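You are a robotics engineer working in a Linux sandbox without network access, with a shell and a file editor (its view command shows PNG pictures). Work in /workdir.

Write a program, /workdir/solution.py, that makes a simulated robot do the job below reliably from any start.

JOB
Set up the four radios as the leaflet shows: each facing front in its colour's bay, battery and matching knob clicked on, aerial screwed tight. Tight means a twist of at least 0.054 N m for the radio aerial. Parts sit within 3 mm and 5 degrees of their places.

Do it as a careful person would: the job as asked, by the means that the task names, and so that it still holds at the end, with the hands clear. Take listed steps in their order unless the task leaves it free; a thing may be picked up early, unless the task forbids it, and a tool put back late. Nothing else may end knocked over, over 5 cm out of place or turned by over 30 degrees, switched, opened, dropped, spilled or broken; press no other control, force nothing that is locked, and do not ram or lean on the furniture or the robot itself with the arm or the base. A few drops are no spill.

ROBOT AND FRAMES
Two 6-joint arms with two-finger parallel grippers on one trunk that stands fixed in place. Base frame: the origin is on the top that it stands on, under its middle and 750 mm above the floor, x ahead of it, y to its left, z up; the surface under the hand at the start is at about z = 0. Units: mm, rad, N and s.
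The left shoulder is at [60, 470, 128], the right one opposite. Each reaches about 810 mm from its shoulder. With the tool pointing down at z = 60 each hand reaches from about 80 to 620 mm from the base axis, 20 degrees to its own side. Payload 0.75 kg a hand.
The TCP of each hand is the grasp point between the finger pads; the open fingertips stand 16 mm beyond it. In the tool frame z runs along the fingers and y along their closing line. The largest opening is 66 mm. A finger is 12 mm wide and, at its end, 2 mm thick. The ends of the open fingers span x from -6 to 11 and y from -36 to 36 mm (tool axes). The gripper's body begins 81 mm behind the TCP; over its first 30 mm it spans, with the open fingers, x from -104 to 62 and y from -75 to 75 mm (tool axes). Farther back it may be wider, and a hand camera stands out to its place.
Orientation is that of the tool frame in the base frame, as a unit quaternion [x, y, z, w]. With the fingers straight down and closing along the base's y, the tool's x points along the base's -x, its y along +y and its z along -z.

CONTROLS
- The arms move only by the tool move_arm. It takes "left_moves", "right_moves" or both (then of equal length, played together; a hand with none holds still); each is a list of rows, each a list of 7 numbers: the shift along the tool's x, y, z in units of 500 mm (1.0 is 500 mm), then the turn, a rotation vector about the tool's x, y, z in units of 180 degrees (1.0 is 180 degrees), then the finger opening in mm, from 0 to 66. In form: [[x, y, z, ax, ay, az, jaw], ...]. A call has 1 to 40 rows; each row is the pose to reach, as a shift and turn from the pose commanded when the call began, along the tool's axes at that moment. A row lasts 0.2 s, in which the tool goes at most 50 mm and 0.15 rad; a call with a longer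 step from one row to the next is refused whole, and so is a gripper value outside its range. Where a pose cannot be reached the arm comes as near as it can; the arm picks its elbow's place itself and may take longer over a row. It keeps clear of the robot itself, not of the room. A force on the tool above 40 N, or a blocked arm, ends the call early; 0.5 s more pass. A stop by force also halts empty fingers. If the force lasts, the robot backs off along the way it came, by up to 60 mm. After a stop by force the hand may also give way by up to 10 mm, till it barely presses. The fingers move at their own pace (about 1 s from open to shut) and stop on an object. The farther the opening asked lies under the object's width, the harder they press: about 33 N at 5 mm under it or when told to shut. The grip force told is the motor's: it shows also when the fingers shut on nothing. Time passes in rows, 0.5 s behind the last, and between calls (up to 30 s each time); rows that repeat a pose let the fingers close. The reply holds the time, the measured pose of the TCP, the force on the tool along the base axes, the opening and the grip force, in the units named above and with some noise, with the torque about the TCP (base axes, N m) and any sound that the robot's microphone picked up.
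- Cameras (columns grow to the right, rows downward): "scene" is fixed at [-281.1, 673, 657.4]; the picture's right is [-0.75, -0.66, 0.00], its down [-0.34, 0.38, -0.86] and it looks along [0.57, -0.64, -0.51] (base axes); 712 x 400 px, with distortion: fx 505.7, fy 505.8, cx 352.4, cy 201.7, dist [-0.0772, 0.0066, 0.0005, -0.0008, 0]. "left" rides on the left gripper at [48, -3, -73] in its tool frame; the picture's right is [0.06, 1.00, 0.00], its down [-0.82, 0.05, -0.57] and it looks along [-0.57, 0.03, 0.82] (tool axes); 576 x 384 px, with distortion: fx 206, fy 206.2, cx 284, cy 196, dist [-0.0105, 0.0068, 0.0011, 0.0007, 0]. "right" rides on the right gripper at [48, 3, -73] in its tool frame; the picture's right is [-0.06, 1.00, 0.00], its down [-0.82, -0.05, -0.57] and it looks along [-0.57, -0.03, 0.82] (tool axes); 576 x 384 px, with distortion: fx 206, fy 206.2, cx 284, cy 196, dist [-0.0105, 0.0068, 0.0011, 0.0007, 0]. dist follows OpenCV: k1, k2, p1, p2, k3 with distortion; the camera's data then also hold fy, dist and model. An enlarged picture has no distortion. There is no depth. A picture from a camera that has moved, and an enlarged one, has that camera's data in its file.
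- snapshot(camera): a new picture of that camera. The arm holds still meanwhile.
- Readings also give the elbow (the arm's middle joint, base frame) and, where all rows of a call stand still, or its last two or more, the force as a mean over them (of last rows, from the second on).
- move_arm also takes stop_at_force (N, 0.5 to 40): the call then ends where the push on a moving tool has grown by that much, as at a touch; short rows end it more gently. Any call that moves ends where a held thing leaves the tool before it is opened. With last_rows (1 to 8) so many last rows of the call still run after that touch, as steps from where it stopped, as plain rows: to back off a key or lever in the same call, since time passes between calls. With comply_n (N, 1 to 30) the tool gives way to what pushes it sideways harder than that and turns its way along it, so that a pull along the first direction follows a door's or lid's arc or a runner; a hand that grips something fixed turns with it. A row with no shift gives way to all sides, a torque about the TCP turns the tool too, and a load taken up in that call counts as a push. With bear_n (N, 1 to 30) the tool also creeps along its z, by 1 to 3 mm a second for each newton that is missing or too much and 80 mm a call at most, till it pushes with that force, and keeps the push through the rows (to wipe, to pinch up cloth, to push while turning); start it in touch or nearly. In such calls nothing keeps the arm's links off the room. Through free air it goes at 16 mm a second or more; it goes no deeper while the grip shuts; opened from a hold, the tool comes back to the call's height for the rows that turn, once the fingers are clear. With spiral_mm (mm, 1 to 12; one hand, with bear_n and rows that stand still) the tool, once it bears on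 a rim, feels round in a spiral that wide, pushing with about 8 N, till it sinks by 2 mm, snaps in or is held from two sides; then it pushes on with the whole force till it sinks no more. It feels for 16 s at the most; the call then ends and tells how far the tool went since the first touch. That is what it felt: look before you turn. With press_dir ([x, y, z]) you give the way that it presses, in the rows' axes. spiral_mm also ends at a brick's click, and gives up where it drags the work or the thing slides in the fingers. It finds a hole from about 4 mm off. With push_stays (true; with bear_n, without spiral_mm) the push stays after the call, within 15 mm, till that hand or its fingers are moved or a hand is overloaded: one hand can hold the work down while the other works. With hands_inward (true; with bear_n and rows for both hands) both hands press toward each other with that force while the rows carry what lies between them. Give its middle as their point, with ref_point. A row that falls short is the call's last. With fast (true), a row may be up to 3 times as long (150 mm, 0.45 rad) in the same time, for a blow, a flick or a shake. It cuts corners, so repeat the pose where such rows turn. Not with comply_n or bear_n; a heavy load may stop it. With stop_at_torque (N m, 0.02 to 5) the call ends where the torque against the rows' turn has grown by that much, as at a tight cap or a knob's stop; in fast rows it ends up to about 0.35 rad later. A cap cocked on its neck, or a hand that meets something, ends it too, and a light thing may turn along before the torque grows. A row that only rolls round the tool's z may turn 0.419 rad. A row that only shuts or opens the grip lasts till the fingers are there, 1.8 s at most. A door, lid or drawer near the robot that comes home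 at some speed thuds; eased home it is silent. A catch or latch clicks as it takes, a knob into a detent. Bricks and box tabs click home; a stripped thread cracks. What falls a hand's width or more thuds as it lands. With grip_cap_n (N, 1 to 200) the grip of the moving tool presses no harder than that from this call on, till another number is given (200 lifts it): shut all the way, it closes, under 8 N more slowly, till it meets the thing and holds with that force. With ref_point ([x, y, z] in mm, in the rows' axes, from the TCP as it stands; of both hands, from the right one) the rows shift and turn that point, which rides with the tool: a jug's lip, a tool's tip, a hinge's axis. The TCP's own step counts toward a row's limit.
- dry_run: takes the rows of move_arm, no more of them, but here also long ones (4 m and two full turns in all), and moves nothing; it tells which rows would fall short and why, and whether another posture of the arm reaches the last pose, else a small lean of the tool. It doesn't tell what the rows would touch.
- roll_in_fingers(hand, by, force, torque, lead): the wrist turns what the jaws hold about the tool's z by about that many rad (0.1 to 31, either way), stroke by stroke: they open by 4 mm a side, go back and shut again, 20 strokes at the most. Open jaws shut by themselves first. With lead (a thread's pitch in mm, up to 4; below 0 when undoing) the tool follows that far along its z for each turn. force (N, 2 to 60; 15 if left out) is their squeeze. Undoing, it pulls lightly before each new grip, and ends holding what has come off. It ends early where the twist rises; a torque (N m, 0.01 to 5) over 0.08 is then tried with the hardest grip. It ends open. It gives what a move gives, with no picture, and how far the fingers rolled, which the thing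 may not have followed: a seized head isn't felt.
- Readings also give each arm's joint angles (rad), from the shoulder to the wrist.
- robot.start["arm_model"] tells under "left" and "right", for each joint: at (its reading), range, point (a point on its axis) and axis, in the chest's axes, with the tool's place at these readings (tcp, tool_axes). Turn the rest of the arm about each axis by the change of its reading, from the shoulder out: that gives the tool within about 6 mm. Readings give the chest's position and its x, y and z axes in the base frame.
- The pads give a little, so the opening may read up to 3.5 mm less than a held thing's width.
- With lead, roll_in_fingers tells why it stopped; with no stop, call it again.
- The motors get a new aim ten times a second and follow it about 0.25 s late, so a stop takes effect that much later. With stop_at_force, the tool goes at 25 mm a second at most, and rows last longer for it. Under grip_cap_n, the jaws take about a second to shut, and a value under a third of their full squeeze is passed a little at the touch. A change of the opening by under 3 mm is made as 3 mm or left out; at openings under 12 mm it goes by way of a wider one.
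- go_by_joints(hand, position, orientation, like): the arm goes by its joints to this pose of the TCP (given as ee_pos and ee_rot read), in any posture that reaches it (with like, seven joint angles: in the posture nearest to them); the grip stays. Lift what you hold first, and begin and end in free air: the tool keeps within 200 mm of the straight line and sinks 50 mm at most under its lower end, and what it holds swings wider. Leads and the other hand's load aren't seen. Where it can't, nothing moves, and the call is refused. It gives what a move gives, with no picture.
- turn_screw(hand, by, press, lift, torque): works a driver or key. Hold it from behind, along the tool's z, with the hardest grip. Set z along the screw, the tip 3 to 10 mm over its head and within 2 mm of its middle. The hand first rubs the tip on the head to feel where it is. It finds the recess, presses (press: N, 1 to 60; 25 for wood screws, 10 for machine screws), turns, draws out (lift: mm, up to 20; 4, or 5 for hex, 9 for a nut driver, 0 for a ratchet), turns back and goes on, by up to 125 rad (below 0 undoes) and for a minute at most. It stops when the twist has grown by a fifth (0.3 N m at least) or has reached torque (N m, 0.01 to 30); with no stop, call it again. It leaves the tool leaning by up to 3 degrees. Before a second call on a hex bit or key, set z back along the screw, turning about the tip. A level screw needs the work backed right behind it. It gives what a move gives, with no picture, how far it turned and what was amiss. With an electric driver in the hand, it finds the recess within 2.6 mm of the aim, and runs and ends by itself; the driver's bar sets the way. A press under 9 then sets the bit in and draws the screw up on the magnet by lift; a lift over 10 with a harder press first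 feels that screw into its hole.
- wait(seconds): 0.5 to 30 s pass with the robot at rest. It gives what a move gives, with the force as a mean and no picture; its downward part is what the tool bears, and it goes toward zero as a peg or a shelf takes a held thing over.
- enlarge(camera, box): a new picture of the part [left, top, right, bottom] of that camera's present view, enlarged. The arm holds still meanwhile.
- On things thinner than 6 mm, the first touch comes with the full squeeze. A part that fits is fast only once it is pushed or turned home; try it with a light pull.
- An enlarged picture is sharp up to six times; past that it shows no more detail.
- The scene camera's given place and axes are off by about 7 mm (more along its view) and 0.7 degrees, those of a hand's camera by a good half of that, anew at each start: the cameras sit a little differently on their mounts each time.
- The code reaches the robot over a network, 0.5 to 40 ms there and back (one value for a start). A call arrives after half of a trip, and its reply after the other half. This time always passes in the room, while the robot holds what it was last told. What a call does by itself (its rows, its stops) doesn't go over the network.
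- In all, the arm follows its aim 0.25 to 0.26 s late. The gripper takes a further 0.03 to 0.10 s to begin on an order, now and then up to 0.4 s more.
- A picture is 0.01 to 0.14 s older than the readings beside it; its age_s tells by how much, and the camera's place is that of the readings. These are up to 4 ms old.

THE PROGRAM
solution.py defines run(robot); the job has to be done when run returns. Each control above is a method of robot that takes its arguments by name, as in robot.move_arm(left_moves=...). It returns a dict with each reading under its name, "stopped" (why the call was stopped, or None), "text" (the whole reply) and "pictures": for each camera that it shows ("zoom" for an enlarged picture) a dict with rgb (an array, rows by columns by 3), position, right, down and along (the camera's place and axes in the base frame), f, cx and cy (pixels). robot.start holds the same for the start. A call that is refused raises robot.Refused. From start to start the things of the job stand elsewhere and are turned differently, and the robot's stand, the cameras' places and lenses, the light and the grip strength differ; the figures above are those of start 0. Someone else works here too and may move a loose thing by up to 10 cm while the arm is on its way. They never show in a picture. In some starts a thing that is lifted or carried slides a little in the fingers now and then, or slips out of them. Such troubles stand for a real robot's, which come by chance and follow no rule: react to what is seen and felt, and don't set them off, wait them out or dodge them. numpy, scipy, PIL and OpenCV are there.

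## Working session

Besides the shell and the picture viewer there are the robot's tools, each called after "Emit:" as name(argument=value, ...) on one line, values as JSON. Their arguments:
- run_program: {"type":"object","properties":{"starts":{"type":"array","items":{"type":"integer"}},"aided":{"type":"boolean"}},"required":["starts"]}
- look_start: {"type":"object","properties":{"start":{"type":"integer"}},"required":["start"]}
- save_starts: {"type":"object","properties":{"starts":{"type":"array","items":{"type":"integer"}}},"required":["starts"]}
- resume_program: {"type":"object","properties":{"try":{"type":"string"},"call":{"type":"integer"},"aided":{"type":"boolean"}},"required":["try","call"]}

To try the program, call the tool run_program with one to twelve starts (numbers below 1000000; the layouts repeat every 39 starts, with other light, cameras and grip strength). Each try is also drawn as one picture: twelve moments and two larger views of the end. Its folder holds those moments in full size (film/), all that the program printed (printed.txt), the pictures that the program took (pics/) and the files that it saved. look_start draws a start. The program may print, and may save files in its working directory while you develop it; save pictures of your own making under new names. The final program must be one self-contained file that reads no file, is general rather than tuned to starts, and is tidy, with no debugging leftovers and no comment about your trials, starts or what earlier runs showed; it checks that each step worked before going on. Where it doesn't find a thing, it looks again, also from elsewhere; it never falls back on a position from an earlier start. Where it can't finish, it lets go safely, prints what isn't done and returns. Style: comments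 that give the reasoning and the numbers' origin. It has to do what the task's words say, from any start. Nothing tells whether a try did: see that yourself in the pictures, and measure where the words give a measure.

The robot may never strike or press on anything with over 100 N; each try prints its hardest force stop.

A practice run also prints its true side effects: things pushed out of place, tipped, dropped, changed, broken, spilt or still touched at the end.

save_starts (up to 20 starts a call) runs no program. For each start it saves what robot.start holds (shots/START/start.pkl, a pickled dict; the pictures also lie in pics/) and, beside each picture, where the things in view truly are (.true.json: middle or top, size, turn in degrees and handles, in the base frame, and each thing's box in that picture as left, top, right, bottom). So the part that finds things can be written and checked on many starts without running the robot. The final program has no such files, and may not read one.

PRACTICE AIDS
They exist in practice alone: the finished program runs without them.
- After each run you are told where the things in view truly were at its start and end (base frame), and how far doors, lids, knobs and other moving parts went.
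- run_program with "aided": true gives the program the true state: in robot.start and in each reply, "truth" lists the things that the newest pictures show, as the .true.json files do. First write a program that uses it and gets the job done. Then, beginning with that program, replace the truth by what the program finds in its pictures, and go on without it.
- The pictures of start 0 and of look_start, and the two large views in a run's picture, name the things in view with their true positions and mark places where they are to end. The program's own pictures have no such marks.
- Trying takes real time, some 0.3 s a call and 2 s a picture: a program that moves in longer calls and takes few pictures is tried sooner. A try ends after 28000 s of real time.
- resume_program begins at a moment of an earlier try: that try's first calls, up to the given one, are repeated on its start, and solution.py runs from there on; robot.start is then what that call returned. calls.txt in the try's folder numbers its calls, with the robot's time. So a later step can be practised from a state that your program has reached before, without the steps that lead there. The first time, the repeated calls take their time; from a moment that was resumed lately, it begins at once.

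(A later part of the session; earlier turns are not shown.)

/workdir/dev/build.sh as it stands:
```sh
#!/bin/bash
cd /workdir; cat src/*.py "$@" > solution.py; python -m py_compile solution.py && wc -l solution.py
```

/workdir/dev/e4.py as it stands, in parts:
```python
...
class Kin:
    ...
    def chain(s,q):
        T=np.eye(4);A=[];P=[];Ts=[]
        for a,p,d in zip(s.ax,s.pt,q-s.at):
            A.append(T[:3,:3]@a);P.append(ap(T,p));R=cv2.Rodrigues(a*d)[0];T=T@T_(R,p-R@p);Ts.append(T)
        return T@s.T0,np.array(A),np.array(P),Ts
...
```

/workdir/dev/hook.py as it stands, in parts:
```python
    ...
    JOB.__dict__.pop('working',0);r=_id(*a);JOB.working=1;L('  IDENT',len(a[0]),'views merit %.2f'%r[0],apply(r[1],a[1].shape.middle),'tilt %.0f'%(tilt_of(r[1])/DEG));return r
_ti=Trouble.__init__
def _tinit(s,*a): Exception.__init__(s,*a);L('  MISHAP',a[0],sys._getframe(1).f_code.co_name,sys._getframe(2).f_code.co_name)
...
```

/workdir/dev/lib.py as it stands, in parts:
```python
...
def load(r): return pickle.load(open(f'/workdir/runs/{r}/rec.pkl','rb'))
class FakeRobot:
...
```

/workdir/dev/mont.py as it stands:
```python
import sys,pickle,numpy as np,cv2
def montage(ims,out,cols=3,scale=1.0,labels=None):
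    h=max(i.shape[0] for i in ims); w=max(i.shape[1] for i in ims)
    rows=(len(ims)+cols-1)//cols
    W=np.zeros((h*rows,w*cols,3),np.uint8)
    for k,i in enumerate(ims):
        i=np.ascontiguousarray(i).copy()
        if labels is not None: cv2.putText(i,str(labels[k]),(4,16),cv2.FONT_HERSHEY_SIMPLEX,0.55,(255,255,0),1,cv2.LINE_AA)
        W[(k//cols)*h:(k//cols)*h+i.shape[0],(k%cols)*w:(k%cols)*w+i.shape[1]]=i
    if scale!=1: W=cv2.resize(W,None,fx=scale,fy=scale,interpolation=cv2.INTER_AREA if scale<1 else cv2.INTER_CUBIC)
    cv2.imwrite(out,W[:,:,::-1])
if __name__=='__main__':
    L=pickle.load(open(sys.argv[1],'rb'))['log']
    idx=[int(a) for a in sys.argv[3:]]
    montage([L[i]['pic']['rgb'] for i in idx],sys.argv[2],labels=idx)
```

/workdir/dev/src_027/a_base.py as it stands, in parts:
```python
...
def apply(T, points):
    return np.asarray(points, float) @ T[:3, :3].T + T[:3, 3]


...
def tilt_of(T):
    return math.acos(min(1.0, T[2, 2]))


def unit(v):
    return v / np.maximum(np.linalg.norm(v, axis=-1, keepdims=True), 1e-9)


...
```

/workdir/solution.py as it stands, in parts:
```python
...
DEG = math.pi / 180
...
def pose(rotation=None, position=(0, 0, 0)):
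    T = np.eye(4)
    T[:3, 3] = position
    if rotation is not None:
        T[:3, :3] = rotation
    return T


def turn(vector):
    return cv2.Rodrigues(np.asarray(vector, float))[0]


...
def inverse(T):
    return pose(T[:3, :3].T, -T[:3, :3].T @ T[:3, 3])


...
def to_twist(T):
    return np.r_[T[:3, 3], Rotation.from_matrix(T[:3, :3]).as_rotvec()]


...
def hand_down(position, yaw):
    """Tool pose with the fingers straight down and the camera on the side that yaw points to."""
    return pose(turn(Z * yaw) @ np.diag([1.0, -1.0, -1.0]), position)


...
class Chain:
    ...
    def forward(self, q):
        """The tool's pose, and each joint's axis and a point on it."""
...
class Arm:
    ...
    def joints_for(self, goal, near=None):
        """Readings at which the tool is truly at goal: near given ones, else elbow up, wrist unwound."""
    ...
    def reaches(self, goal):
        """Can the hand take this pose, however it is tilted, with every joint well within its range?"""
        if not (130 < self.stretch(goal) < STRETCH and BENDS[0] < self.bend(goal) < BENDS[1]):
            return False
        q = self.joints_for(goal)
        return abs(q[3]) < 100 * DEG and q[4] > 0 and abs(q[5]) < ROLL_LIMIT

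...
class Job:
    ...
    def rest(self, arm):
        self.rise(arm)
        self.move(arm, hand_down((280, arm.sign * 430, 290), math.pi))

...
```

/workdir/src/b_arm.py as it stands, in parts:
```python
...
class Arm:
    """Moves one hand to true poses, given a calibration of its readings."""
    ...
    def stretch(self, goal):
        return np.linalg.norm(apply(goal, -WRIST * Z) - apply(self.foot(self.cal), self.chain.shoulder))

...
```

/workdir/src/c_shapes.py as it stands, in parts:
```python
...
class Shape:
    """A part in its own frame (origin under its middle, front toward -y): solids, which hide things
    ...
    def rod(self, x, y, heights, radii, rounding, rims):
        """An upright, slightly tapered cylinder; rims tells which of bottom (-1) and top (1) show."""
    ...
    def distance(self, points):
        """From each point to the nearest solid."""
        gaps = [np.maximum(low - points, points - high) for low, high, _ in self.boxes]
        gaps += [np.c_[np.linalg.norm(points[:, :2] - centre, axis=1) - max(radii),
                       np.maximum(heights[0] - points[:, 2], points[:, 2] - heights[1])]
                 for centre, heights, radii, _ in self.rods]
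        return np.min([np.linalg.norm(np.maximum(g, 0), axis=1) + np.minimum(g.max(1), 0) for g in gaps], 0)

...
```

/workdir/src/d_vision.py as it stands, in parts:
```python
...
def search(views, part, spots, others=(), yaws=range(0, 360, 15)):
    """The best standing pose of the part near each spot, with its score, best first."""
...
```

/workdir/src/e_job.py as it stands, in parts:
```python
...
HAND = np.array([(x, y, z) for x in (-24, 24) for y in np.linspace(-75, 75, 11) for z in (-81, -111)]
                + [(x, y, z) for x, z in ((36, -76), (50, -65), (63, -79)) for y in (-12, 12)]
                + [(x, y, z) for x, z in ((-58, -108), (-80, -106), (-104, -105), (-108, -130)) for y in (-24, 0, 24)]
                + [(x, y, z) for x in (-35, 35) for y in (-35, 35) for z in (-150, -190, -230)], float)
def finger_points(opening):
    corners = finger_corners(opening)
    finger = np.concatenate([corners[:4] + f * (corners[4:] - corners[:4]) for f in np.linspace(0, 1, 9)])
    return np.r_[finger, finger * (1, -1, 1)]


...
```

```bash
cd /workdir; cat > dev/x14.py <<'E'
def run(robot):
    job=Job(robot);rng=np.random.default_rng(1);out=[]
    for arm in job.arms: job.rest(arm)
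    arm=job.arms[0]
    for n in range(360):
        yaw=rng.uniform(-math.pi,math.pi);tilt=rng.choice([0,0,1])*rng.uniform(0,50)*DEG;a=rng.uniform(0,6.28)
        R=turn(tilt*np.array([math.cos(a),math.sin(a),0]))@hand_down((0,0,0),yaw)[:3,:3]
        z=rng.uniform(20,260)
        if n%2:
            b=rng.uniform(-110,40)*DEG;c=np.array([0,0]);r0,r1=330,0
        else:
            b=rng.uniform(-30,120)*DEG;c=np.array([60,-470]);r0,r1=340,20
        d=np.array([math.cos(b),math.sin(b)])
        P=[pose(R,(*(c+d*r),z)) for r in np.linspace(r0,r1,33)]
        if not arm.reaches(P[0]): continue
        q0=arm.joints_for(P[0]);way=[arm.chain.forward(arm.q+s*(q0-arm.q))[0] for s in np.linspace(0,1,7)[1:-1]]
        tw=[to_twist(inverse(arm.aim)@T) for T in way+P]
        rows=[[float(v) for v in (*t[:3]/500,*t[3:]/math.pi,66.0 if n%4<2 else 20.0)] for t in tw]
        try: r=robot.dry_run(right_moves=rows);t=r['text']
        except robot.Refused as e: t='REFUSED '+str(e)
        out.append((P,rows[0][6],t))
        if len(out)<6: print(t)
    _pk.dump(out,open('dry.pkl','wb'))
E
dev/build.sh dev/hook.py dev/x14.py; sed -i 's/^_ti=Trouble.__init__/_ti=0/' solution.py; cat src/c_shapes.py
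```

```text
2105 solution.py

# ---------------------------------------------------------------- the parts' shapes

class Shape:
    """A part in its own frame (origin under its middle, front toward -y): solids, which hide things
    and must not be hit, and short pieces of edge, which are looked for in pictures."""

    def __init__(self, tint=None, is_round=False, spacing=2.5):
        self.tint, self.is_round, self.spacing = tint, is_round, spacing
        self.boxes, self.rods = [], []
        self.edges = np.zeros((0, 14))      # centre, direction, the two faces' normals, rounding, side
        self.hulls = []                     # each solid's corners
        self.telltale = None

    def add_edge(self, centres, direction, normal1, normal2, rounding, side=0):
        count = len(centres)
        columns = [np.broadcast_to(v, (count, 3)) for v in (centres, direction, normal1, normal2)]
        columns += [np.broadcast_to(v, count) for v in (rounding, side)]
        self.edges = np.r_[self.edges, np.column_stack(columns)]

    def steps(self, start, end):
        return np.linspace(start, end, max(3, int(np.linalg.norm(np.subtract(end, start)) / self.spacing)))

    def box(self, low, high, rounding, open_end=0):
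        """open_end -1 or 1: the bottom or top runs into another solid and shows no edge."""
        low, high = np.array(low, float), np.array(high, float)
        self.boxes.append((low, high, rounding))
        self.hulls.append(np.array(list(itertools.product(*zip(low, high)))))
        middle, half = (low + high) / 2, (high - low) / 2 - rounding
        for a, b, c in ((X, Y, Z), (Y, Z, X), (Z, X, Y)):
            for n1, n2 in itertools.product((b, -b), (c, -c)):
                if open_end == 0 or (n1 + n2)[2] != open_end:
                    corner, along = middle + (n1 + n2) * half, a * (half - 1)
                    self.add_edge(self.steps(corner - along, corner + along), a, n1, n2, rounding)
        return self

    def rod(self, x, y, heights, radii, rounding, rims):
        """An upright, slightly tapered cylinder; rims tells which of bottom (-1) and top (1) show."""
        self.rods.append((np.array([x, y]), heights, radii, rounding))
        self.hulls.append(np.array([(x, y, z) + turn(Z * angle * DEG) @ X * radius
                                    for z, radius in zip(heights, radii) for angle in range(0, 360, 45)]))
        angles = np.linspace(0, 2 * math.pi, int(5 * max(radii)), endpoint=False)
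        out = np.c_[np.cos(angles), np.sin(angles), 0 * angles]
        for end, z, radius in zip((-1, 1), heights, radii):
            if end in rims:
                self.add_edge((x, y, z - end * rounding) + out * (radius - rounding), np.cross(Z, out),
                              out, end * Z, rounding)
        axis = self.steps((x, y, heights[0] + rounding + 0.5), (x, y, heights[1] - rounding - 0.5))
        for side in (-1, 1):
            self.add_edge(axis, Z, 0 * Z, 0 * Z, np.interp(axis[:, 2], heights, radii), side)
        return self

    def mark(self, left, right, front, back, z):
        """A rectangle on a top face: a label, or the rim of a hole."""
        corners = np.array([(left, front, z), (right, front, z), (right, back, z), (left, back, z)], float)
        for a, b in zip(corners, np.roll(corners, -1, 0)):
            along = unit(b - a)
            self.add_edge(self.steps(a + along, b - along), along, Z, Z, 0.0)
        return self

    def dark_patch(self, middle, first, second):
        """A patch with something dark in it, which tells that face from the opposite one."""
        self.telltale = middle + lattice(1, 0.1, first, second), unit(np.cross(first, second))
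        return self

    def outline(self, eye):
        """The edges as seen from eye: points, directions, outward normals, and which are silhouette.
        A rounded edge shows where the line of sight grazes it, or along its middle between two lit faces."""
        centre, along, n1, n2 = (self.edges[:, k:k + 3] for k in (0, 3, 6, 9))
        radius, side = self.edges[:, 12], self.edges[:, 13]
        sight = eye - centre
        sight -= along * np.sum(sight * along, 1)[:, None]
        lit1, lit2 = np.sum(sight * n1, 1) > radius, np.sum(sight * n2, 1) > radius
        aside = np.cross(along, unit(sight))
        aside *= np.where(side != 0, side, np.sign(np.sum(aside * (n1 + n2), 1)))[:, None]
        near = np.minimum(radius / np.maximum(np.linalg.norm(sight, axis=1), 1e-6), 1)[:, None]
        silhouette = ~(lit1 & lit2)
        out = np.where(silhouette[:, None], near * unit(sight) + np.sqrt(1 - near ** 2) * aside, unit(n1 + n2))
        seen = lit1 | lit2 | ((side != 0) & (near[:, 0] < 0.8))
        return (centre + radius[:, None] * out)[seen], along[seen], out[seen], silhouette[seen]

    def hides(self, points, eye, margin=0.0):
        """Which lines from points to eye pass through the solids, grown by margin."""
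        way = eye - points
        way = np.where(np.abs(way) < 1e-9, 1e-9, way)
        first, hidden = 0.3 / np.linalg.norm(way, axis=1), np.zeros(len(points), bool)
        for low, high, rounding in self.boxes:
            inset = 0.6 + 0.3 * rounding - margin
            a, b = (low + inset - points) / way, (high - inset - points) / way
            hidden |= np.maximum(np.minimum(a, b).max(1), first) < np.minimum(np.maximum(a, b).min(1), 1)
        for centre, heights, radii, rounding in self.rods:
            inset = 0.6 + 0.3 * rounding - margin
            off, flat = points[:, :2] - centre, np.sum(way[:, :2] ** 2, 1)
            middle = -np.sum(off * way[:, :2], 1) / flat
            half = np.sqrt(np.maximum(middle ** 2 - (np.sum(off ** 2, 1) - (min(radii) - inset) ** 2) / flat, 0))
            a, b = ((z - points[:, 2]) / way[:, 2] for z in (heights[0] + inset, heights[1] - inset))
            enter = np.maximum.reduce([middle - half, np.minimum(a, b), first])
            hidden |= enter < np.minimum(np.minimum(middle + half, np.maximum(a, b)), 1)
        return hidden

    def distance(self, points):
        """From each point to the nearest solid."""
        gaps = [np.maximum(low - points, points - high) for low, high, _ in self.boxes]
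        gaps += [np.c_[np.linalg.norm(points[:, :2] - centre, axis=1) - max(radii),
                       np.maximum(heights[0] - points[:, 2], points[:, 2] - heights[1])]
                 for centre, heights, radii, _ in self.rods]
        return np.min([np.linalg.norm(np.maximum(g, 0), axis=1) + np.minimum(g.max(1), 0) for g in gaps], 0)

    @property
    def height(self):
        return max(hull[:, 2].max() for hull in self.hulls)

    @property
    def middle(self):
        return self.height / 2 * Z

    def resting(self, R):
        """The pose, turned by R, with its middle over the origin and its lowest corner at height 0."""
        T = pose(R, -R @ self.middle)
        return shift(z=-apply(T, np.concatenate(self.hulls))[:, 2].min()) @ T


# All sizes were measured by fitting these shapes to enlarged pictures of the parts.
COLOURS = ('red', 'yellow', 'green', 'blue')    # the labels, from left to right as on the leaflet
BAY_X = (-117.0, -39.0, 39.0, 117.0)
BAY_Y, BAY_FLOOR, CHARGER_TOP, LABEL_Y = 14.0, 12.0, 34.0, -31.0
BOARD_TOP = 9.0
TOWER_TOP, TOWER_Y, SLEEVE_TOP = 98.0, -9.0, 42.0
STUD, SHAFT = (-12.8, TOWER_Y), (13.2, TOWER_Y)     # for the aerial and the knob
STUD_TOP, SHAFT_TOP = 104.5, 106.5

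CHARGER = Shape(spacing=4.0).box((-160, -50, 0), (160, 50, CHARGER_TOP), 0.0, open_end=-1)
for x_bay in BAY_X:
    CHARGER.mark(x_bay - 26, x_bay + 26, LABEL_Y - 11, LABEL_Y + 11, CHARGER_TOP + 0.2)

RADIO = (Shape().box((-28, -20, 0), (28, 20, SLEEVE_TOP), 0.7)
         .box((-24, -19.8, SLEEVE_TOP - 4), (24, 1.7, TOWER_TOP), 2.0, open_end=-1)
         .rod(*STUD, (TOWER_TOP, STUD_TOP), (3, 3), 0.6, rims=(1,))
         .rod(*SHAFT, (TOWER_TOP, SHAFT_TOP), (3, 3), 0.6, rims=(1,)))
BATTERY = (Shape('grey').box((-26, -8.5, 35.5), (26, 8.5, 92), 1.8)
           .box((-24, -8.5, 0), (24, 5, 38.5), 1.0, open_end=1)
           .dark_patch((0, 8.5, 66), 13 * Z, 17 * X))       # the lettering on its back
KNOB = (Shape(is_round=True, spacing=1.5).rod(0, 0, (0, 17), (8.5, 8.0), 0.8, rims=(-1, 1))
        .dark_patch((0, 0, 0), 4.5 * Y, 4.5 * X))           # the hole for the shaft
AERIAL = (Shape('black', is_round=True, spacing=1.5).rod(0, 0, (0, 30), (7, 7), 0.5, rims=(-1,))
          .rod(0, 0, (36, 62), (5.4, 4.8), 1.9, rims=(1,)))
BOARD = Shape().box((-120, -110, 0), (120, 110, BOARD_TOP), 1.5)
# On a board, each battery's holder lies so from an aerial's ring; the battery's contacts face the rings.
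RING_X, RING_Y, HOLDER_HEIGHT = (-89.0, 31.0), -72.0, 13.5
HOLDERS = (('aerial', AERIAL, (0.0, 0.0)), ('battery', BATTERY, (29.0, 74.0)))
SOCKETS = Shape()
for x_ring in RING_X:
    SOCKETS.rod(x_ring, RING_Y, (0, BOARD_TOP + HOLDER_HEIGHT), (12, 12), 0.0, rims=())
    SOCKETS.box((x_ring, RING_Y + 61, 0), (x_ring + 58, RING_Y + 84, BOARD_TOP + HOLDER_HEIGHT), 0.0)
# What the hands have to keep away from besides: the robot's mast and the arms' feet, and the leaflet,
# which leans back by 30 degrees from where the work area ends.
TABLE = np.array([(-50, -490), (435, 490)])
ROBOT = Shape().rod(0, 0, (0, 105), (50, 50), 0.0, rims=()).rod(0, 0, (0, 700), (30, 30), 0.0, rims=())
for y_foot in (-470, 470):
    ROBOT.rod(60, y_foot, (0, 12), (104, 104), 0.0, rims=()).rod(60, y_foot, (0, 160), (68, 68), 0.0, rims=())
LEAFLET = Shape(spacing=100).box((0, -500, 0), (100, 500, 280), 0.0)


class Part:
    """A thing in the room. While it is held, in_hand is its pose in the tool frame."""

    def __init__(self, name, shape, colour=None, T=None):
        self.name, self.shape, self.colour, self.T = name, shape, colour, T
        self.tint = colour or shape.tint
        self.in_hand = None
        self.buried = 0.0       # so much of its foot is hidden in a holder
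        self.home = None        # once it is fitted: the part that carries it
        self.turned = 0.0       # an aerial's way down its thread
        self.is_done = False

    @property
    def middle(self):
        return apply(self.T, self.shape.middle)

    def __str__(self):
        return f'{self.colour} {self.name}' if self.colour else self.name
```

Emit:
run_program(starts=[0], aided=true)

```text
start 0: the program ran to its end; ended at 16 s after 288 calls; force stops 0; side effects: none; picture: runs/032_start0/film.png
truly, at the start (base frame, mm): radio charger middle [258.0, -42.0, 17.0], turned -96.0 degrees; red crew radio middle [368.0, -425.0, 63.0], turned -90.0 degrees; yellow crew radio middle [364.0, 319.0, 63.0], turned -90.0 degrees; green crew radio middle [383.0, -301.0, 63.0], turned -149.0 degrees; blue crew radio middle [376.0, 210.0, 63.0], turned -2.0 degrees; radio battery middle [298.0, -425.0, 55.0], turned -90.0 degrees; red channel knob middle [220.0, 292.0, 18.0], turned -90.0 degrees; radio aerial middle [224.0, -396.0, 40.0], turned -90.0 degrees; yellow channel knob middle [220.0, 172.0, 18.0], turned -90.0 degrees; radio battery middle [298.0, -305.0, 55.0], turned -90.0 degrees; green channel knob middle [222.0, -428.0, 18.0], turned -59.0 degrees; radio aerial middle [224.0, -276.0, 40.0], turned -90.0 degrees; radio battery middle [294.0, 199.0, 55.0], turned -90.0 degrees; blue channel knob middle [224.0, -332.0, 18.0], turned -90.0 degrees; radio aerial middle [220.0, 228.0, 40.0], turned -90.0 degrees; crew radio parts board middle [296.0, -365.0, 12.0], turned -90.0 degrees
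truly, at the end (base frame, mm): radio charger middle [258.0, -42.0, 17.0], turned -96.0 degrees; red crew radio middle [368.0, -425.0, 63.0], turned -90.0 degrees; yellow crew radio middle [364.0, 319.0, 63.0], turned -90.0 degrees; green crew radio middle [383.0, -301.0, 63.0], turned -149.0 degrees; blue crew radio middle [376.0, 210.0, 63.0], turned -2.0 degrees; radio battery middle [298.0, -425.0, 55.0], turned -90.0 degrees; radio aerial middle [224.0, -396.0, 40.0], turned -90.0 degrees; radio battery middle [294.0, 319.0, 55.0], turned -90.0 degrees; radio aerial middle [220.0, 348.0, 40.0], turned -90.0 degrees; radio battery middle [298.0, -305.0, 55.0], turned -90.0 degrees; green channel knob middle [222.0, -428.0, 18.0], turned -59.0 degrees; radio aerial middle [224.0, -276.0, 40.0], turned -90.0 degrees; blue channel knob middle [224.0, -332.0, 18.0], turned -90.0 degrees; crew radio parts board middle [296.0, -365.0, 12.0], turned -90.0 degrees; crew radio parts board middle [292.0, 259.0, 12.0], turned -90.0 degrees; pen cap middle [619.0, -353.0, 102.0], turned 27.0 degrees
right hand would fall short: row 6, 7, 8, 9, 10, 11, 12, 13, 14, 15, 16, 17, 18, 19, 20, 21, 22, 23, 24, 25, 26, 27, 28, 29, 30, 31, 32, 33, 34, 35, 36, 37, 38 (row 6: joint 6 at its end (1 is at the shoulder); short by 4.0 mm and 0.454 rad; no clear posture reaches the last pose from here)
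right hand would fall short: row 30, 31, 32, 33, 34, 35, 36, 37, 38 (row 30: the arm would meet the robot's body; short by 7.0 mm and 0.0 rad; no clear posture reaches the last pose from here; it does with the tool turned by [-0.052, 0.262, 0.0] rad about the base axes)
right hand would fall short: row 36, 37, 38 (row 36: the arm would meet the robot's body; short by 11.0 mm and 0.0 rad; no clear posture reaches the last pose from here)
right hand would fall short: row 35, 36, 37, 38 (row 35: the arm would meet the robot's body; short by 9.0 mm and 0.0 rad; no clear posture reaches the last pose from here)
right hand would fall short: row 33, 34, 35, 36, 37, 38 (row 33: the arm would meet the robot's body; short by 13.0 mm and 0.0 rad; no clear posture reaches the last pose from here; it does with the tool turned by [0.105, 0.244, 0.0] rad about the base axes)
```

```bash
cd /workdir/dev; cat > sc2.py <<'E'
from lib import *
import re
out=pickle.load(open('/workdir/runs/032_start0/dry.pkl','rb'))
st=pickle.load(open('/workdir/shots/0/start.pkl','rb'))
arm=Arm(FakeRobot(st),'right')
def seg(p,a,b):
    t=np.clip((p-a)@(b-a)/((b-a)@(b-a)),0,1);return np.linalg.norm(p-a-np.outer(t,b-a),axis=1)
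def feats(T,jaw):
    q=arm.joints_for(T);_,ax,pts=arm.chain.forward(q)
    hand=apply(T,np.r_[HAND,finger_points(jaw)])
    fore=np.linspace(pts[2],pts[4],10)
    wr=np.linspace(pts[4],apply(T,-110*Z),5)
    f=dict(hand_mast=np.hypot(*hand[:,:2].T).min(),wrist_mast=np.hypot(*wr[:,:2].T).min(),fore_mast=np.hypot(*fore[:,:2].T).min(),
      hand_base=np.hypot(*(hand[:,:2]-(60,-470)).T).min(),hand_up=seg(hand,pts[1],pts[2]).min(),hand_sh=seg(hand,pts[1]-128*Z,pts[1]).min(),elbow=q[2]/DEG,bend=q[4]/DEG,q3=q[3]/DEG,z=T[2,3],tilt=180-tilt_of(T)/DEG,stretch=arm.stretch(T))
    return f
M=[];B=[]
for P,jaw,t in out:
    m=re.search(r'\(row (\d+): ([^;]*);',t)
    if not m: print('none',t[:80]);continue
    k=int(m.group(1))-6
    if 'body' not in m.group(2) or k<1: continue
    f=feats(P[k],jaw);(M if np.hypot(*P[k][:2,3])<np.hypot(*(P[k][:2,3]-(60,-470))) else B).append(f)
for S,keys in ((M,['z','tilt','hand_mast','wrist_mast','fore_mast']),(B,['z','tilt','hand_base','hand_sh','hand_up','elbow','bend','q3','stretch'])):
    print(keys)
    for f in sorted(S,key=lambda f:f['z']): print(' '.join('%5.0f'%f[k] for k in keys))
E
python sc2.py
```

```text
none every row is in reach
none every row is in reach
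none every row is in reach
none every row is in reach
none every row is in reach
none every row is in reach
none every row is in reach
none every row is in reach
none every row is in reach
none every row is in reach
none every row is in reach
none every row is in reach
none every row is in reach
none every row is in reach
none every row is in reach
none every row is in reach
none every row is in reach
none every row is in reach
none every row is in reach
none every row is in reach
none every row is in reach
none every row is in reach
none every row is in reach
none every row is in reach
none every row is in reach
none every row is in reach
none every row is in reach
none every row is in reach
none every row is in reach
none every row is in reach
none every row is in reach
none every row is in reach
none every row is in reach
none every row is in reach
none every row is in reach
['z', 'tilt', 'hand_mast', 'wrist_mast', 'fore_mast']
   23    20    45   109   139
   26     0    23    72    72
   28     0     9    72    72
   37    11    35   101   110
   40     8    14    84    84
   41     0    29    82    82
   44     0     8    72    72
   44     0    12    62    62
   47     0    22    72    72
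   48     0    12    62    62
   49     0    16    93    93
   50     0    26    93    93
   55     0    16    62    62
   55    49     7    44    63
   58    21    13    93   122
   59    18     5    42    51
   61    11    19    64    64
   62     7    11   116   126
   66    45    19    28    28
   72     0    14    62    62
   72    39    31   110   167
   72     0     6   103   103
   75    46    16    55    71
   84    45     2    29    30
   89     0    10    62    62
   91     0     9   103   103
   92    14    12    66    87
   93    32     7    53    53
   95    14    15    83   102
   96     0    13    41    41
   96     0     7    82    82
   98     0    18    62    62
   99     0    16    62    62
  104     0     4    41    41
  107    15     7    56    77
  109     0     8    31    31
  110     0     4    62    62
  112     0     6    21    21
  114     0     9    41    41
  122     0     5    31    31
  122    45     5    36    52
  123     9    16    56    70
  129     0     9    21    21
  134     0     8    31    31
  136    47     6     8    15
  139     0     7    31    31
  140     0    10     0     0
  145     0    14    62    62
  155     0    42    93    93
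  156    20     4    63    92
  158     0     4    82    83
  160     0    12    82    82
  162     0    16    52    52
  162     0     5    62    62
  164     0    13    72    72
  168     0     2    10    10
  171     0     4    21    21
  172     0    13    41    41
  173    10     9    39    55
  173     0     8    21    21
  177     0    43   124   124
  182     0    11    93    93
  186    49     3    29     9
  193     0     2    21    21
  200     0    24    82    82
  201    16    13    10    35
  202    33     8    60   110
  211     0     7    21    21
  214     0    17    10    10
  218     0    13    21    21
  218    42    12    93   152
  219     0    15    21    21
  219     0    14    21    21
  221    32     3    57    89
  225     0    16    10    10
  226    45     9    98   161
  230     0    12    21    21
  233     0    13    62    62
  236     0     7    72    72
  238     0    10     0     0
  240     0    24     0     0
  246    19    18    36    58
  247    48     7    42    53
  248     0     7    31    31
  249     0    10     0     0
  249     0    24     0     0
  249     0    17    72    72
  252     0     8    41    41
  253     0    27    82    82
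  254     0    14    10    10
  255     0    12    72    72
  259     0    10     0     0
['z', 'tilt', 'hand_base', 'hand_sh', 'hand_up', 'elbow', 'bend', 'q3', 'stretch']
   21     7    63    63    71   163    47     9   150
   22     0    92    92    92   154    46    -0   194
   25     0    35    38    38   159    49    -0   170
   26     4    91    91    91   154    47    -5   194
   30     0    31    35    35   158    51    -0   173
   30     0    93    93    94   155    49     0   190
   30     0    92    91    92   155    49     0   190
   31     0    76    76    78   158    51    -0   173
   33     0    93    93    94   155    50     0   191
   37    31   105   105   106   148    69   -17   221
   38    11    94    94    94   151    53    13   207
   40     0    83    83    83   154    52     0   195
   42     0    98    98    98   152    52    -0   205
   43    45    70    97    80   165    40    79   138
   44    31   107   119   104   144    72    13   243
   45    38   131   131   129   136    80    -1   282
   46     0    83    83    83   153    54     0   199
   47     0    91    91    91   151    53     0   207
   47    31    65    65    65   156    69    24   185
   47     0    83    83    83   153    54    -0   200
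   48     0    86    87    87   153    54    -0   200
   51     0    79    79    79   155    57     0   186
   52     0    82    82    82   152    55     0   202
   53    17    71    74    74   159    42   -11   170
   53     0    93    93    93   151    55    -0   211
   55     0    82    82    82   152    56    -0   204
   55     0    68    68    68   156    60     0   181
   56     0    55    65    63   153    58     0   197
   56    40    64    64    64   166    53    53   131
   56     0    83    83    83   153    58     0   197
   59     0    92    93    93   151    58     0   207
   60     0    72    73    73   153    59    -0   199
   64     0    72    74    74   152    60     0   203
   67     0    73    76    76   152    61     0   204
   67     0    83    85    85   152    61    -0   205
   69     0    56    59    59   156    66    -0   185
   73     0    71    76    76   151    63    -0   209
   74     0    73    78    78   151    63    -0   209
   76     9    82    84    84   149    69     6   219
   77     0    77    82    82   150    64    -0   211
   79    44   113   117   110   141    85   -21   257
   85     0    63    73    73   151    67     0   210
   86     0    71    81    81   149    66     0   217
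   86    24    99   113   106   142    80   -10   253
   88    40    60    65    64   153    86    23   201
   89    13    90    95    95   145    75    -4   240
   91     0    59    72    72   152    71    -0   202
   92     0    54    70    69   151    70     0   209
   93     0    52    83    74   152    72    -0   204
   95     0    70    78    78   149    69    -0   218
   97     0    55    68    68   150    71    -0   213
   98    23    62    74    76   147    86     1   228
  100    38    55    68    68   148    91    15   226
  100     2    34    59    58   154    77     1   195
  104    34    62    61    64   143    91    10   246
  104     0    51    72    72   149    73    -0   219
  105     0    53    79    75   150    75    -0   214
  107     0    20    61    52   153    81     0   200
  108    18    24    57    56   152    86   -14   205
  108     0    10    50    47   154    86    -0   193
  109    18    37    50    50   150    84    14   214
  109     0     6    42    42   155    88     0   191
  110     0    19    61    53   152    82     0   203
  112     0    12    60    52   152    82    -0   204
  114     0    11    50    50   153    87     0   199
  115    35    43    61    64   145    96    -1   238
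  118     0    19    42    42   151    83     0   210
  120    34    40    40    40   145    97     2   240
  122     0     6    54    54   152    88    -0   206
  125     8    13    51    51   151    90     6   211
  126     0     6    56    56   150    87     0   213
  132     0    16    60    60   149    88     0   219
  133     0     9    45    45   150    93    -0   214
  134     0    11    46    46   150    93    -0   215
  137     2    20    49    49   148    92     1   222
  139     0     7    32    32   148    92    -0   222
  143     0    16    44    44   148    95     0   223
  147     0     4    21    21   148    97    -0   224
  147     0     1    37    37   148    97     0   224
  148     0     5    20    20   148    98    -0   225
  150     0    15    42    42   148   100    -0   225
  151     0     7    27    27   148   103     0   224
  152     0     9    33    33   147   101     0   228
  153     0    10    26    26   146    96    -0   233
  157     0     4    29    29   146   101     0   233
  158     0     5    26    26   146    99    -0   236
  163     0     5    23    23   145   100    -0   240
  163     0     5    32    32   145   102     0   238
  163    40    13    32    30   144   110   -15   244
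  164     0     2    32    32   145   102    -0   239
  166     6     2    32    30   144   106    -1   242
  169     0     4    26    24   144   103     0   244
  169    14     2    54    44   145   107    14   238
  171     0    10    38    38   143   103    -0   246
  176    22     2    59    53   142   106    17   251
  178     8     2    45    44   142   107    -7   252
  182     7     2    41    40   142   108    -6   253
  182     0     3    42    41   141   107     0   256
  183    32    18    74    70   141   111   -19   256
  184     0     7    43    42   141   107    -0   258
  187     0     4    44    34   140   108    -0   261
  192    29    11    50    50   141   118    12   259
  194    47     3    65    27   139   120     8   268
  195    16     5    74    53   140   114   -16   261
  201    24     3    79    56   140   114    22   260
```

```bash
cd /workdir/dev; cat > sc3.py <<'E'
from lib import *
import re
out=pickle.load(open('/workdir/runs/032_start0/dry.pkl','rb'))
st=pickle.load(open('/workdir/shots/0/start.pkl','rb'))
arm=Arm(FakeRobot(st),'right')
def body(T,jaw):
    q=arm.joints_for(T);_,ax,pts=arm.chain.forward(q)
    return apply(T,np.r_[HAND,finger_points(jaw)]),np.linspace(pts[2],pts[4],10),np.linspace(pts[4],apply(T,-110*Z),5),pts
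M=[];F=[]
for P,jaw,t in out:
    if np.hypot(*P[-1][:2,3])>10: continue
    m=re.search(r'\(row (\d+): ([^;]*);',t)
    if not m: F.append(body(P[-1],jaw));continue
    k=int(m.group(1))-6
    if 'body' not in m.group(2) or k<1: continue
    M.append((body(P[k],jaw),body(P[k-1],jaw),P[k]))
import matplotlib;matplotlib.use('Agg');import matplotlib.pyplot as plt
fig,ax=plt.subplots(2,3,figsize=(16,10));ax=ax.ravel()
free=np.concatenate([b[0] for _,b,_ in M]+[b[0] for b in F]);fw=np.concatenate([np.r_[b[1],b[2]] for _,b,_ in M]+[np.r_[b[1],b[2]] for b in F])
for a,(z0,z1) in zip(ax,((0,70),(70,130),(130,190),(190,250),(250,330),(330,600))):
    for Q,c in ((free,'b'),(fw,'r')):
        s=(Q[:,2]>z0)&(Q[:,2]<z1);a.plot(Q[s,0],Q[s,1],c+'.',ms=3)
    a.set_xlim(-200,150);a.set_ylim(-200,150);a.set_aspect(1);a.grid();a.set_title(f'{z0}-{z1}')
plt.tight_layout();plt.savefig('/workdir/dev/pics/a.png',dpi=70)
E
python sc3.py 2>&1 | tail -3
```

```text
    import matplotlib;matplotlib.use('Agg');import matplotlib.pyplot as plt
    ^^^^^^^^^^^^^^^^^
ModuleNotFoundError: No module named 'matplotlib'
```

View /workdir/start0/pics/000_scene.png

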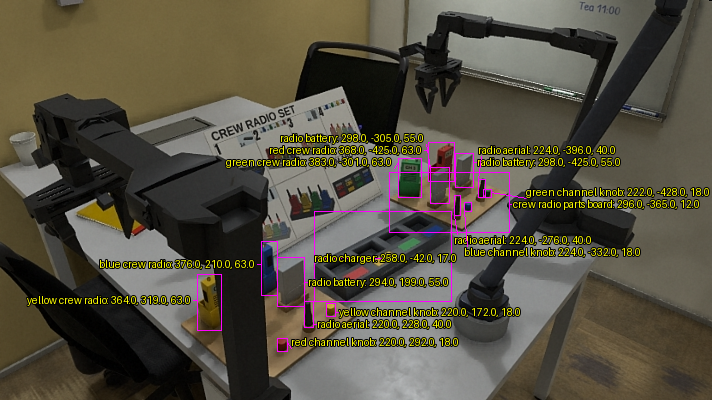

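```bash
cd /workdir/dev; cat > sc3.py <<'E'
from lib import *
import re
out=pickle.load(open('/workdir/runs/032_start0/dry.pkl','rb'))
st=pickle.load(open('/workdir/shots/0/start.pkl','rb'))
arm=Arm(FakeRobot(st),'right')
def body(T,jaw):
    q=arm.joints_for(T);_,ax,pts=arm.chain.forward(q)
    return apply(T,np.r_[HAND,finger_points(jaw)]),np.r_[np.linspace(pts[2],pts[4],10),np.linspace(pts[4],apply(T,-110*Z),5)],pts,T
M=[];B=[]
for P,jaw,t in out:
    m=re.search(r'\(row (\d+): ([^;]*);',t)
    if not m: continue
    k=int(m.group(1))-6
    if 'body' not in m.group(2) or k<1: continue
    (M if np.hypot(*P[-1][:2,3])<10 else B).append((body(P[k],jaw),body(P[k-1],jaw)))
def seg(p,a,b):
    t=np.clip((p-a)@(b-a)/((b-a)@(b-a)),0,1);return np.linalg.norm(p-a-np.outer(t,b-a),axis=1)
def gap(v,b):
    x0,lean,r,ra,rf,hf=v
    a=np.array([x0,0,100]);c=a+600*np.array([-math.sin(lean*DEG),0,math.cos(lean*DEG)])
    foot=Shape().rod(0,0,(0,hf),(rf,rf),0.,rims=())
    return min(seg(b[0],a,c).min()-r,seg(b[1],a,c).min()-r-ra,foot.distance(b[0]).min())
res=least_squares(lambda v:[(gap(v,a)+gap(v,b))/2 for a,b in M],[0,20,35,25,50,100],loss='soft_l1',f_scale=4)
print(res.x,np.percentile(res.fun,[0,5,25,50,75,95,100]))
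for (a,b),f in zip(M,res.fun):
    if f>14: print(f,a[3][:3,3],a[3][:3,2],a[3][:3,0])
# own base
S=[(arm.stretch(a[3]),a[3][2,3],180-tilt_of(a[3])/DEG) for a,b in B]
def gb(v,b):
    r0,r1,h,ru=v;pts=b[2]
    foot=Shape().rod(60,-470,(0,h),(r0,r0),0.,rims=())
    return min(foot.distance(b[0]).min(),seg(b[0],pts[1],pts[2]).min()-ru)
res=least_squares(lambda v:[(gb(v,a)+gb(v,b))/2 for a,b in B],[90,60,90,45],loss='soft_l1',f_scale=4)
print(res.x,np.percentile(res.fun,[0,5,25,50,75,95,100]))
for (a,b),f in zip(B,res.fun):
    if f>14: print(f,a[3][:3,3],a[3][:3,2],a[3][:3,0],arm.stretch(a[3]))
E
python sc3.py 2>&1 | tail -50
```

```text
[ -1.42  17.93  17.25 -88.69  39.35  88.73] [-12.05  -8.09  -3.17   0.11   2.86  10.46  19.06]
18.09690622181362 [ 70.01 -17.61  22.64] [-0.28  0.21 -0.94] [-0.6   0.73  0.34]
19.063894425098614 [  9.46 -18.33 225.61] [-0.33  0.62 -0.71] [-0.16 -0.78 -0.6 ]
[119.4   77.37  87.94  43.24] [-20.43 -13.77  -7.21  -0.33   7.71  16.86  31.23]
16.213855824425522 [ 124.79 -423.07  126.06] [ 0.  0. -1.] [-0.38  0.92  0.  ] 213.49472429454508
18.20434076043591 [ 109.18 -479.03  194.85] [ 0.18 -0.22 -0.96] [ 0.83 -0.49  0.27] 261.32668223630725
17.009915230480026 [ 198.51 -371.44   46.6 ] [ 0.  0. -1.] [-0.78  0.63  0.  ] 207.17585097009686
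14.24848530007058 [  33.89 -405.05  176.45] [-0.36 -0.07 -0.93] [ 0.88 -0.34 -0.32] 251.29460457867728
31.23318709737851 [ 126.61 -448.47  183.04] [ 0.19 -0.49 -0.85] [ 0.74 -0.5   0.46] 256.1265647573672
20.976496641545406 [  84.32 -393.79  131.94] [ 0.  0. -1.] [-0.98  0.2   0.  ] 218.93785691643217
19.29700847127204 [ 114.39 -425.93  200.6 ] [ 0.09  0.4  -0.91] [-0.24 -0.88 -0.41] 259.9979972286336
14.212051686593544 [ 130.   -469.25  121.68] [ 0.  0. -1.] [-0.98 -0.21  0.  ] 205.85028384331363
17.934230055262237 [ 218.4  -531.72   38.18] [ 0.06  0.18 -0.98] [0.23 0.95 0.19] 206.79163146314585
16.258858283136547 [ 196.84 -531.45   44.95] [-0.57  0.21 -0.79] [ 0.45  0.89 -0.09] 282.26371418662217
```

```bash
cd /workdir/dev; cat >> sc3.py <<'E'
im=np.full((800,1400,3),255,np.uint8)
for a,b in B:
    q=arm.joints_for(b[3]);R=turn(-q[0]*Z)
    P=(b[0]-(60,-470,0))@R.T
    for x,y,z in P:
        if abs(y)<45: cv2.circle(im,(int(100+2*x),int(780-2*z)),1,(200,0,0),-1)
        if z<130: cv2.circle(im,(int(850+2*x),int(400-2*y)),1,(0,0,200) if z<80 else (0,160,0),-1)
for k in range(0,400,50):
    cv2.line(im,(100+2*k,0),(100+2*k,800),(180,180,180));cv2.line(im,(0,780-2*k),(700,780-2*k),(180,180,180))
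for r in (50,100,150): cv2.circle(im,(850,400),2*r,(150,150,150))
cv2.imwrite('pics/a.png',im)
import json
for s in range(20):
    T={}
    for f in glob.glob(f'/workdir/shots/{s}/**/*.true.json',recursive=True):
        d=json.load(open(f))
        for t in (d if isinstance(d,list) else d.get('things',[])):
            c=t.get('centre') or t.get('middle')
            if c and 'board' not in t['name']: T[(t['name'],round(c[0]),round(c[1]))]=math.hypot(c[0]-60,abs(c[1])-470)
    print(s,[(k,round(v)) for k,v in sorted(T.items(),key=lambda kv:kv[1])[:2]])
E
python sc3.py 2>&1 | tail -20
```

```text
0 [(('green channel knob', 222, -428), 167), (('radio aerial', 224, -396), 180)]
1 [(('green channel knob', 223, -450), 164), (('radio aerial', 223, -394), 180)]
2 [(('radio aerial', 223, -394), 180), (('radio aerial', 196, 352), 180)]
3 [(('green channel knob', 207, -390), 167), (('radio aerial', 211, -334), 203)]
4 [(('green channel knob', 223, -400), 177), (('radio aerial', 228, 393), 185)]
5 [(('radio aerial', 223, 400), 177), (('green channel knob', 223, -400), 177)]
6 [(('radio aerial', 208, 441), 151), (('red channel knob', 210, 385), 172)]
7 [(('radio aerial', 223, 400), 177), (('green channel knob', 223, -400), 177)]
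8 [(('radio aerial', 223, 400), 177), (('green channel knob', 239, -401), 192)]
9 [(('green channel knob', 223, -450), 164), (('radio aerial', 223, -394), 180)]
10 [(('radio aerial', 206, 442), 149), (('red channel knob', 207, 386), 169)]
11 [(('green channel knob', 217, -423), 164), (('radio aerial', 208, -385), 171)]
12 [(('radio aerial', 223, 400), 177), (('green channel knob', 215, -373), 183)]
13 [(('radio aerial', 223, 450), 164), (('red channel knob', 209, 377), 176)]
14 [(('radio aerial', 223, 400), 177), (('red channel knob', 223, 344), 206)]
15 [(('radio aerial', 209, 399), 165), (('green channel knob', 239, -409), 189)]
16 [(('radio aerial', 223, 400), 177), (('green channel knob', 223, -400), 177)]
17 [(('radio aerial', 232, 447), 174), (('red channel knob', 234, 391), 191)]
18 [(('green channel knob', 220, -378), 185), (('red channel knob', 223, 344), 206)]
19 [(('green channel knob', 229, -444), 171), (('radio aerial', 228, -388), 187)]
```

View /workdir/dev/pics/a.png

```text
The path /workdir/dev/pics/a.png does not exist. Please provide a valid path.
```

```bash
cd /workdir/dev; cat show.py | tail -5; ls -d pics /workdir/pics; mkdir -p pics; python sc3.py >/dev/null 2>&1; ls pics
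```

```text
from lib import *
st,log,notes=load(sys.argv[1]);ims=[]
for i in sys.argv[2:]:
    v,p,O=revive(st,log,notes[int(i)]);ims.append(overlay(v,[(p,p.T)],O))
montage(ims,'pics/a.png',labels=sys.argv[2:],scale=0.85 if len(ims)>3 else 1)
/workdir/pics
a.pngls: cannot access 'pics': No such file or directory
```

View /workdir/dev/pics/a.png

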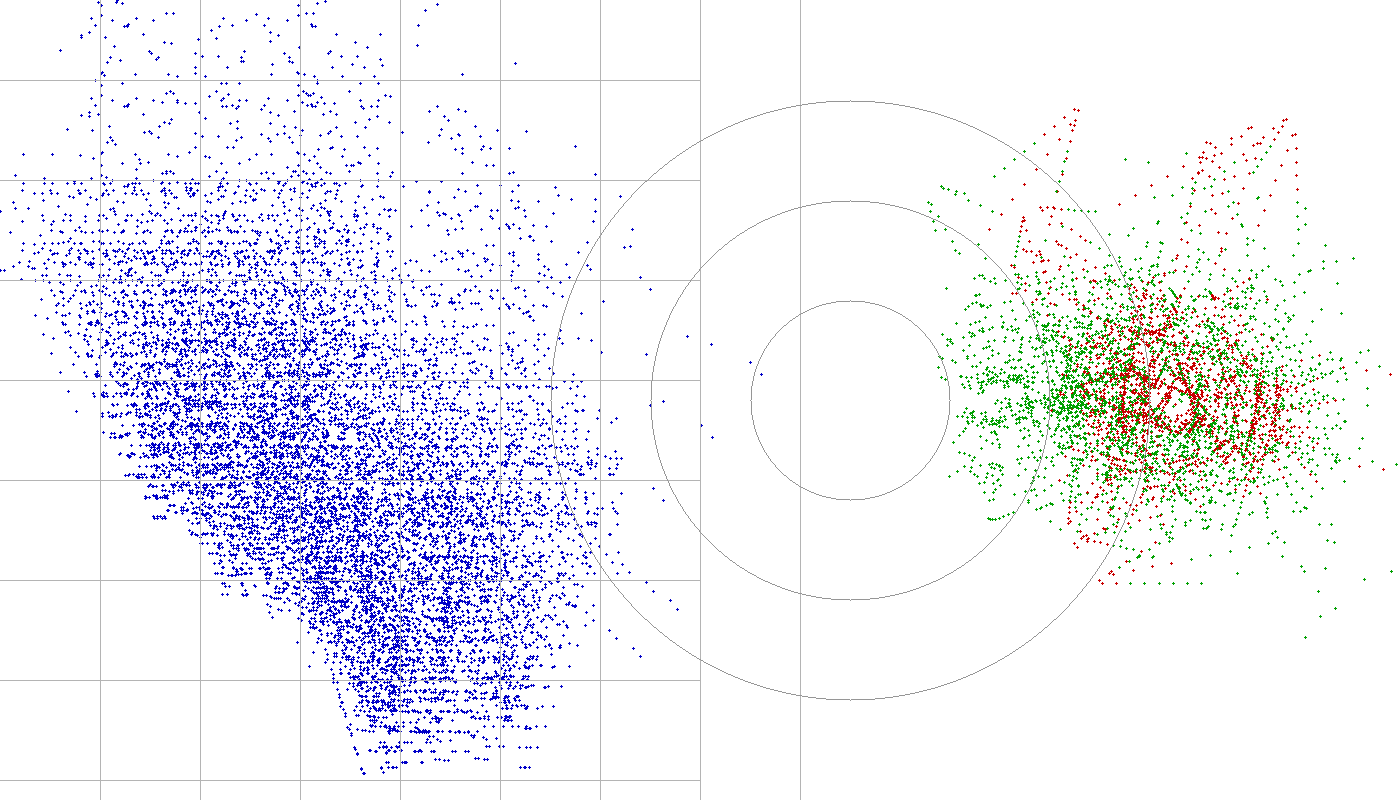

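```bash
cd /workdir/dev; rm -rf pics; ln -s /workdir/pics pics; cat > sc4.py <<'E'
exec(open('sc3.py').read().split('def seg')[0])
def seg(p,a,b):
    t=np.clip((p-a)@(b-a)/((b-a)@(b-a)),0,1);return np.linalg.norm(p-a-np.outer(t,b-a),axis=1)
for a,b in sorted(B,key=lambda ab:ab[0][3][2,3]):
    T=a[3]
    if tilt_of(T)<179*DEG or T[2,3]>125: continue
    to=np.array([60,-470,0])-T[:3,3];to[2]=0
    d=T[:3,:3].T@unit(to)
    print('z %3.0f r %3.0f base at tool angle %4.0f'%(T[2,3],np.linalg.norm(to),math.atan2(d[1],d[0])/DEG))
E
python sc4.py | sort -k9 -n
```

```text
z  56 r 150 base at tool angle -151
z  30 r 160 base at tool angle -131
z  33 r 160 base at tool angle -131
z  30 r 160 base at tool angle -129
z  40 r 160 base at tool angle -116
z  52 r 160 base at tool angle -104
z  85 r 140 base at tool angle -101
z  67 r 150 base at tool angle -100
z  46 r 160 base at tool angle  -98
z  92 r 130 base at tool angle  -98
z 110 r  90 base at tool angle  -97
z 107 r  90 base at tool angle  -83
z 118 r  90 base at tool angle  -83
z  47 r 170 base at tool angle  -75
z  86 r 150 base at tool angle  -71
z  64 r 150 base at tool angle  -66
z  56 r 150 base at tool angle  -50
z  59 r 160 base at tool angle  -50
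z  51 r 140 base at tool angle  -24
z  55 r 130 base at tool angle  -21
z 114 r  70 base at tool angle  -19
z 109 r  60 base at tool angle   -6
z 108 r  70 base at tool angle    4
z  69 r 120 base at tool angle   10
z 122 r  70 base at tool angle   12
z  31 r 140 base at tool angle   13
z  91 r 120 base at tool angle   22
z 105 r 120 base at tool angle   53
z  95 r 140 base at tool angle   54
z  97 r 130 base at tool angle   61
z  53 r 170 base at tool angle   64
z  74 r 150 base at tool angle   64
z  60 r 150 base at tool angle   65
z 104 r 130 base at tool angle   75
z  22 r 170 base at tool angle   77
z  55 r 160 base at tool angle   77
z  48 r 160 base at tool angle   87
z  42 r 170 base at tool angle   90
z  77 r 150 base at tool angle   93
z  73 r 150 base at tool angle  110
z 112 r  90 base at tool angle  111
z  47 r 160 base at tool angle  115
z  67 r 150 base at tool angle  130
z  93 r 120 base at tool angle  141
z  25 r 140 base at tool angle  158
z  30 r 140 base at tool angle  163
```

```bash
cd /workdir; cat > dev/x14.py <<'E'
import re
def run(robot):
    job=Job(robot);rng=np.random.default_rng(2);out=[]
    for arm in job.arms: job.rest(arm)
    arm=job.arms[0]
    def ask(P,jaw):
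        q0=arm.joints_for(P[0]);way=[arm.chain.forward(arm.q+s*(q0-arm.q))[0] for s in np.linspace(0,1,7)[1:-1]]
        tw=[to_twist(inverse(arm.aim)@T) for T in way+P]
        rows=[[float(v) for v in (*t[:3]/500,*t[3:]/math.pi,jaw)] for t in tw]
        try: t=robot.dry_run(right_moves=rows)['text']
        except robot.Refused as e: return None
        m=re.search(r'\(row (\d+): ([^;]*);',t)
        return int(m.group(1))-6 if m and 'body' in m.group(2) else None
    for n in range(900):
        yaw=rng.uniform(-math.pi,math.pi);tilt=rng.choice([0,1,1])*rng.uniform(0,50)*DEG;a=rng.uniform(0,6.28)
        R=turn(tilt*np.array([math.cos(a),math.sin(a),0]))@hand_down((0,0,0),yaw)[:3,:3]
        z=12+250*rng.uniform()**2;jaw=float(rng.choice([20,66]))
        if n%2:
            b=rng.uniform(-120,40)*DEG;c=np.array([0,0])+rng.normal(size=2)*30;r0,r1=250,-30
        else:
            b=rng.uniform(-30,120)*DEG;c=np.array([60,-470]);r0,r1=320,40
        d=np.array([math.cos(b),math.sin(b)]);rs=np.linspace(r0,r1,33)
        P=[pose(R,(*(c+d*r),z)) for r in rs]
        if not arm.reaches(P[0]) or apply(P[0],HAND)[:,2].min()<5: continue
        k=ask(P,jaw)
        if k is None or k<2: continue
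        P=[P[0]]+[pose(R,(*(c+d*r),z)) for r in np.linspace(rs[k-2],rs[k]-3,20)]
        k=ask(P,jaw)
        if k is None or k<2: continue
        out.append((n%2,P[k],jaw))
    _pk.dump(out,open('dry.pkl','wb'));print(len(out))
E
dev/build.sh dev/hook.py dev/x14.py
```

```text
2113 solution.py
```

Emit:
run_program(starts=[0], aided=true)

```text
start 0: the program ran to its end; ended at 56 s after 1233 calls; force stops 0; side effects: none; picture: runs/033_start0/film.png
truly, at the start (base frame, mm): radio charger middle [258.0, -42.0, 17.0], turned -96.0 degrees; red crew radio middle [368.0, -425.0, 63.0], turned -90.0 degrees; yellow crew radio middle [364.0, 319.0, 63.0], turned -90.0 degrees; green crew radio middle [383.0, -301.0, 63.0], turned -149.0 degrees; blue crew radio middle [376.0, 210.0, 63.0], turned -2.0 degrees; radio battery middle [298.0, -425.0, 55.0], turned -90.0 degrees; red channel knob middle [220.0, 292.0, 18.0], turned -90.0 degrees; radio aerial middle [224.0, -396.0, 40.0], turned -90.0 degrees; yellow channel knob middle [220.0, 172.0, 18.0], turned -90.0 degrees; radio battery middle [298.0, -305.0, 55.0], turned -90.0 degrees; green channel knob middle [222.0, -428.0, 18.0], turned -59.0 degrees; radio aerial middle [224.0, -276.0, 40.0], turned -90.0 degrees; radio battery middle [294.0, 199.0, 55.0], turned -90.0 degrees; blue channel knob middle [224.0, -332.0, 18.0], turned -90.0 degrees; radio aerial middle [220.0, 228.0, 40.0], turned -90.0 degrees; crew radio parts board middle [296.0, -365.0, 12.0], turned -90.0 degrees
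truly, at the end (base frame, mm): radio charger middle [258.0, -42.0, 17.0], turned -96.0 degrees; red crew radio middle [368.0, -425.0, 63.0], turned -90.0 degrees; yellow crew radio middle [364.0, 319.0, 63.0], turned -90.0 degrees; green crew radio middle [383.0, -301.0, 63.0], turned -149.0 degrees; blue crew radio middle [376.0, 210.0, 63.0], turned -2.0 degrees; radio battery middle [298.0, -425.0, 55.0], turned -90.0 degrees; radio aerial middle [224.0, -396.0, 40.0], turned -90.0 degrees; radio battery middle [294.0, 319.0, 55.0], turned -90.0 degrees; radio aerial middle [220.0, 348.0, 40.0], turned -90.0 degrees; radio battery middle [298.0, -305.0, 55.0], turned -90.0 degrees; green channel knob middle [222.0, -428.0, 18.0], turned -59.0 degrees; radio aerial middle [224.0, -276.0, 40.0], turned -90.0 degrees; blue channel knob middle [224.0, -332.0, 18.0], turned -90.0 degrees; crew radio parts board middle [296.0, -365.0, 12.0], turned -90.0 degrees; crew radio parts board middle [292.0, 259.0, 12.0], turned -90.0 degrees; pen cap middle [619.0, -353.0, 102.0], turned 27.0 degrees
525
```

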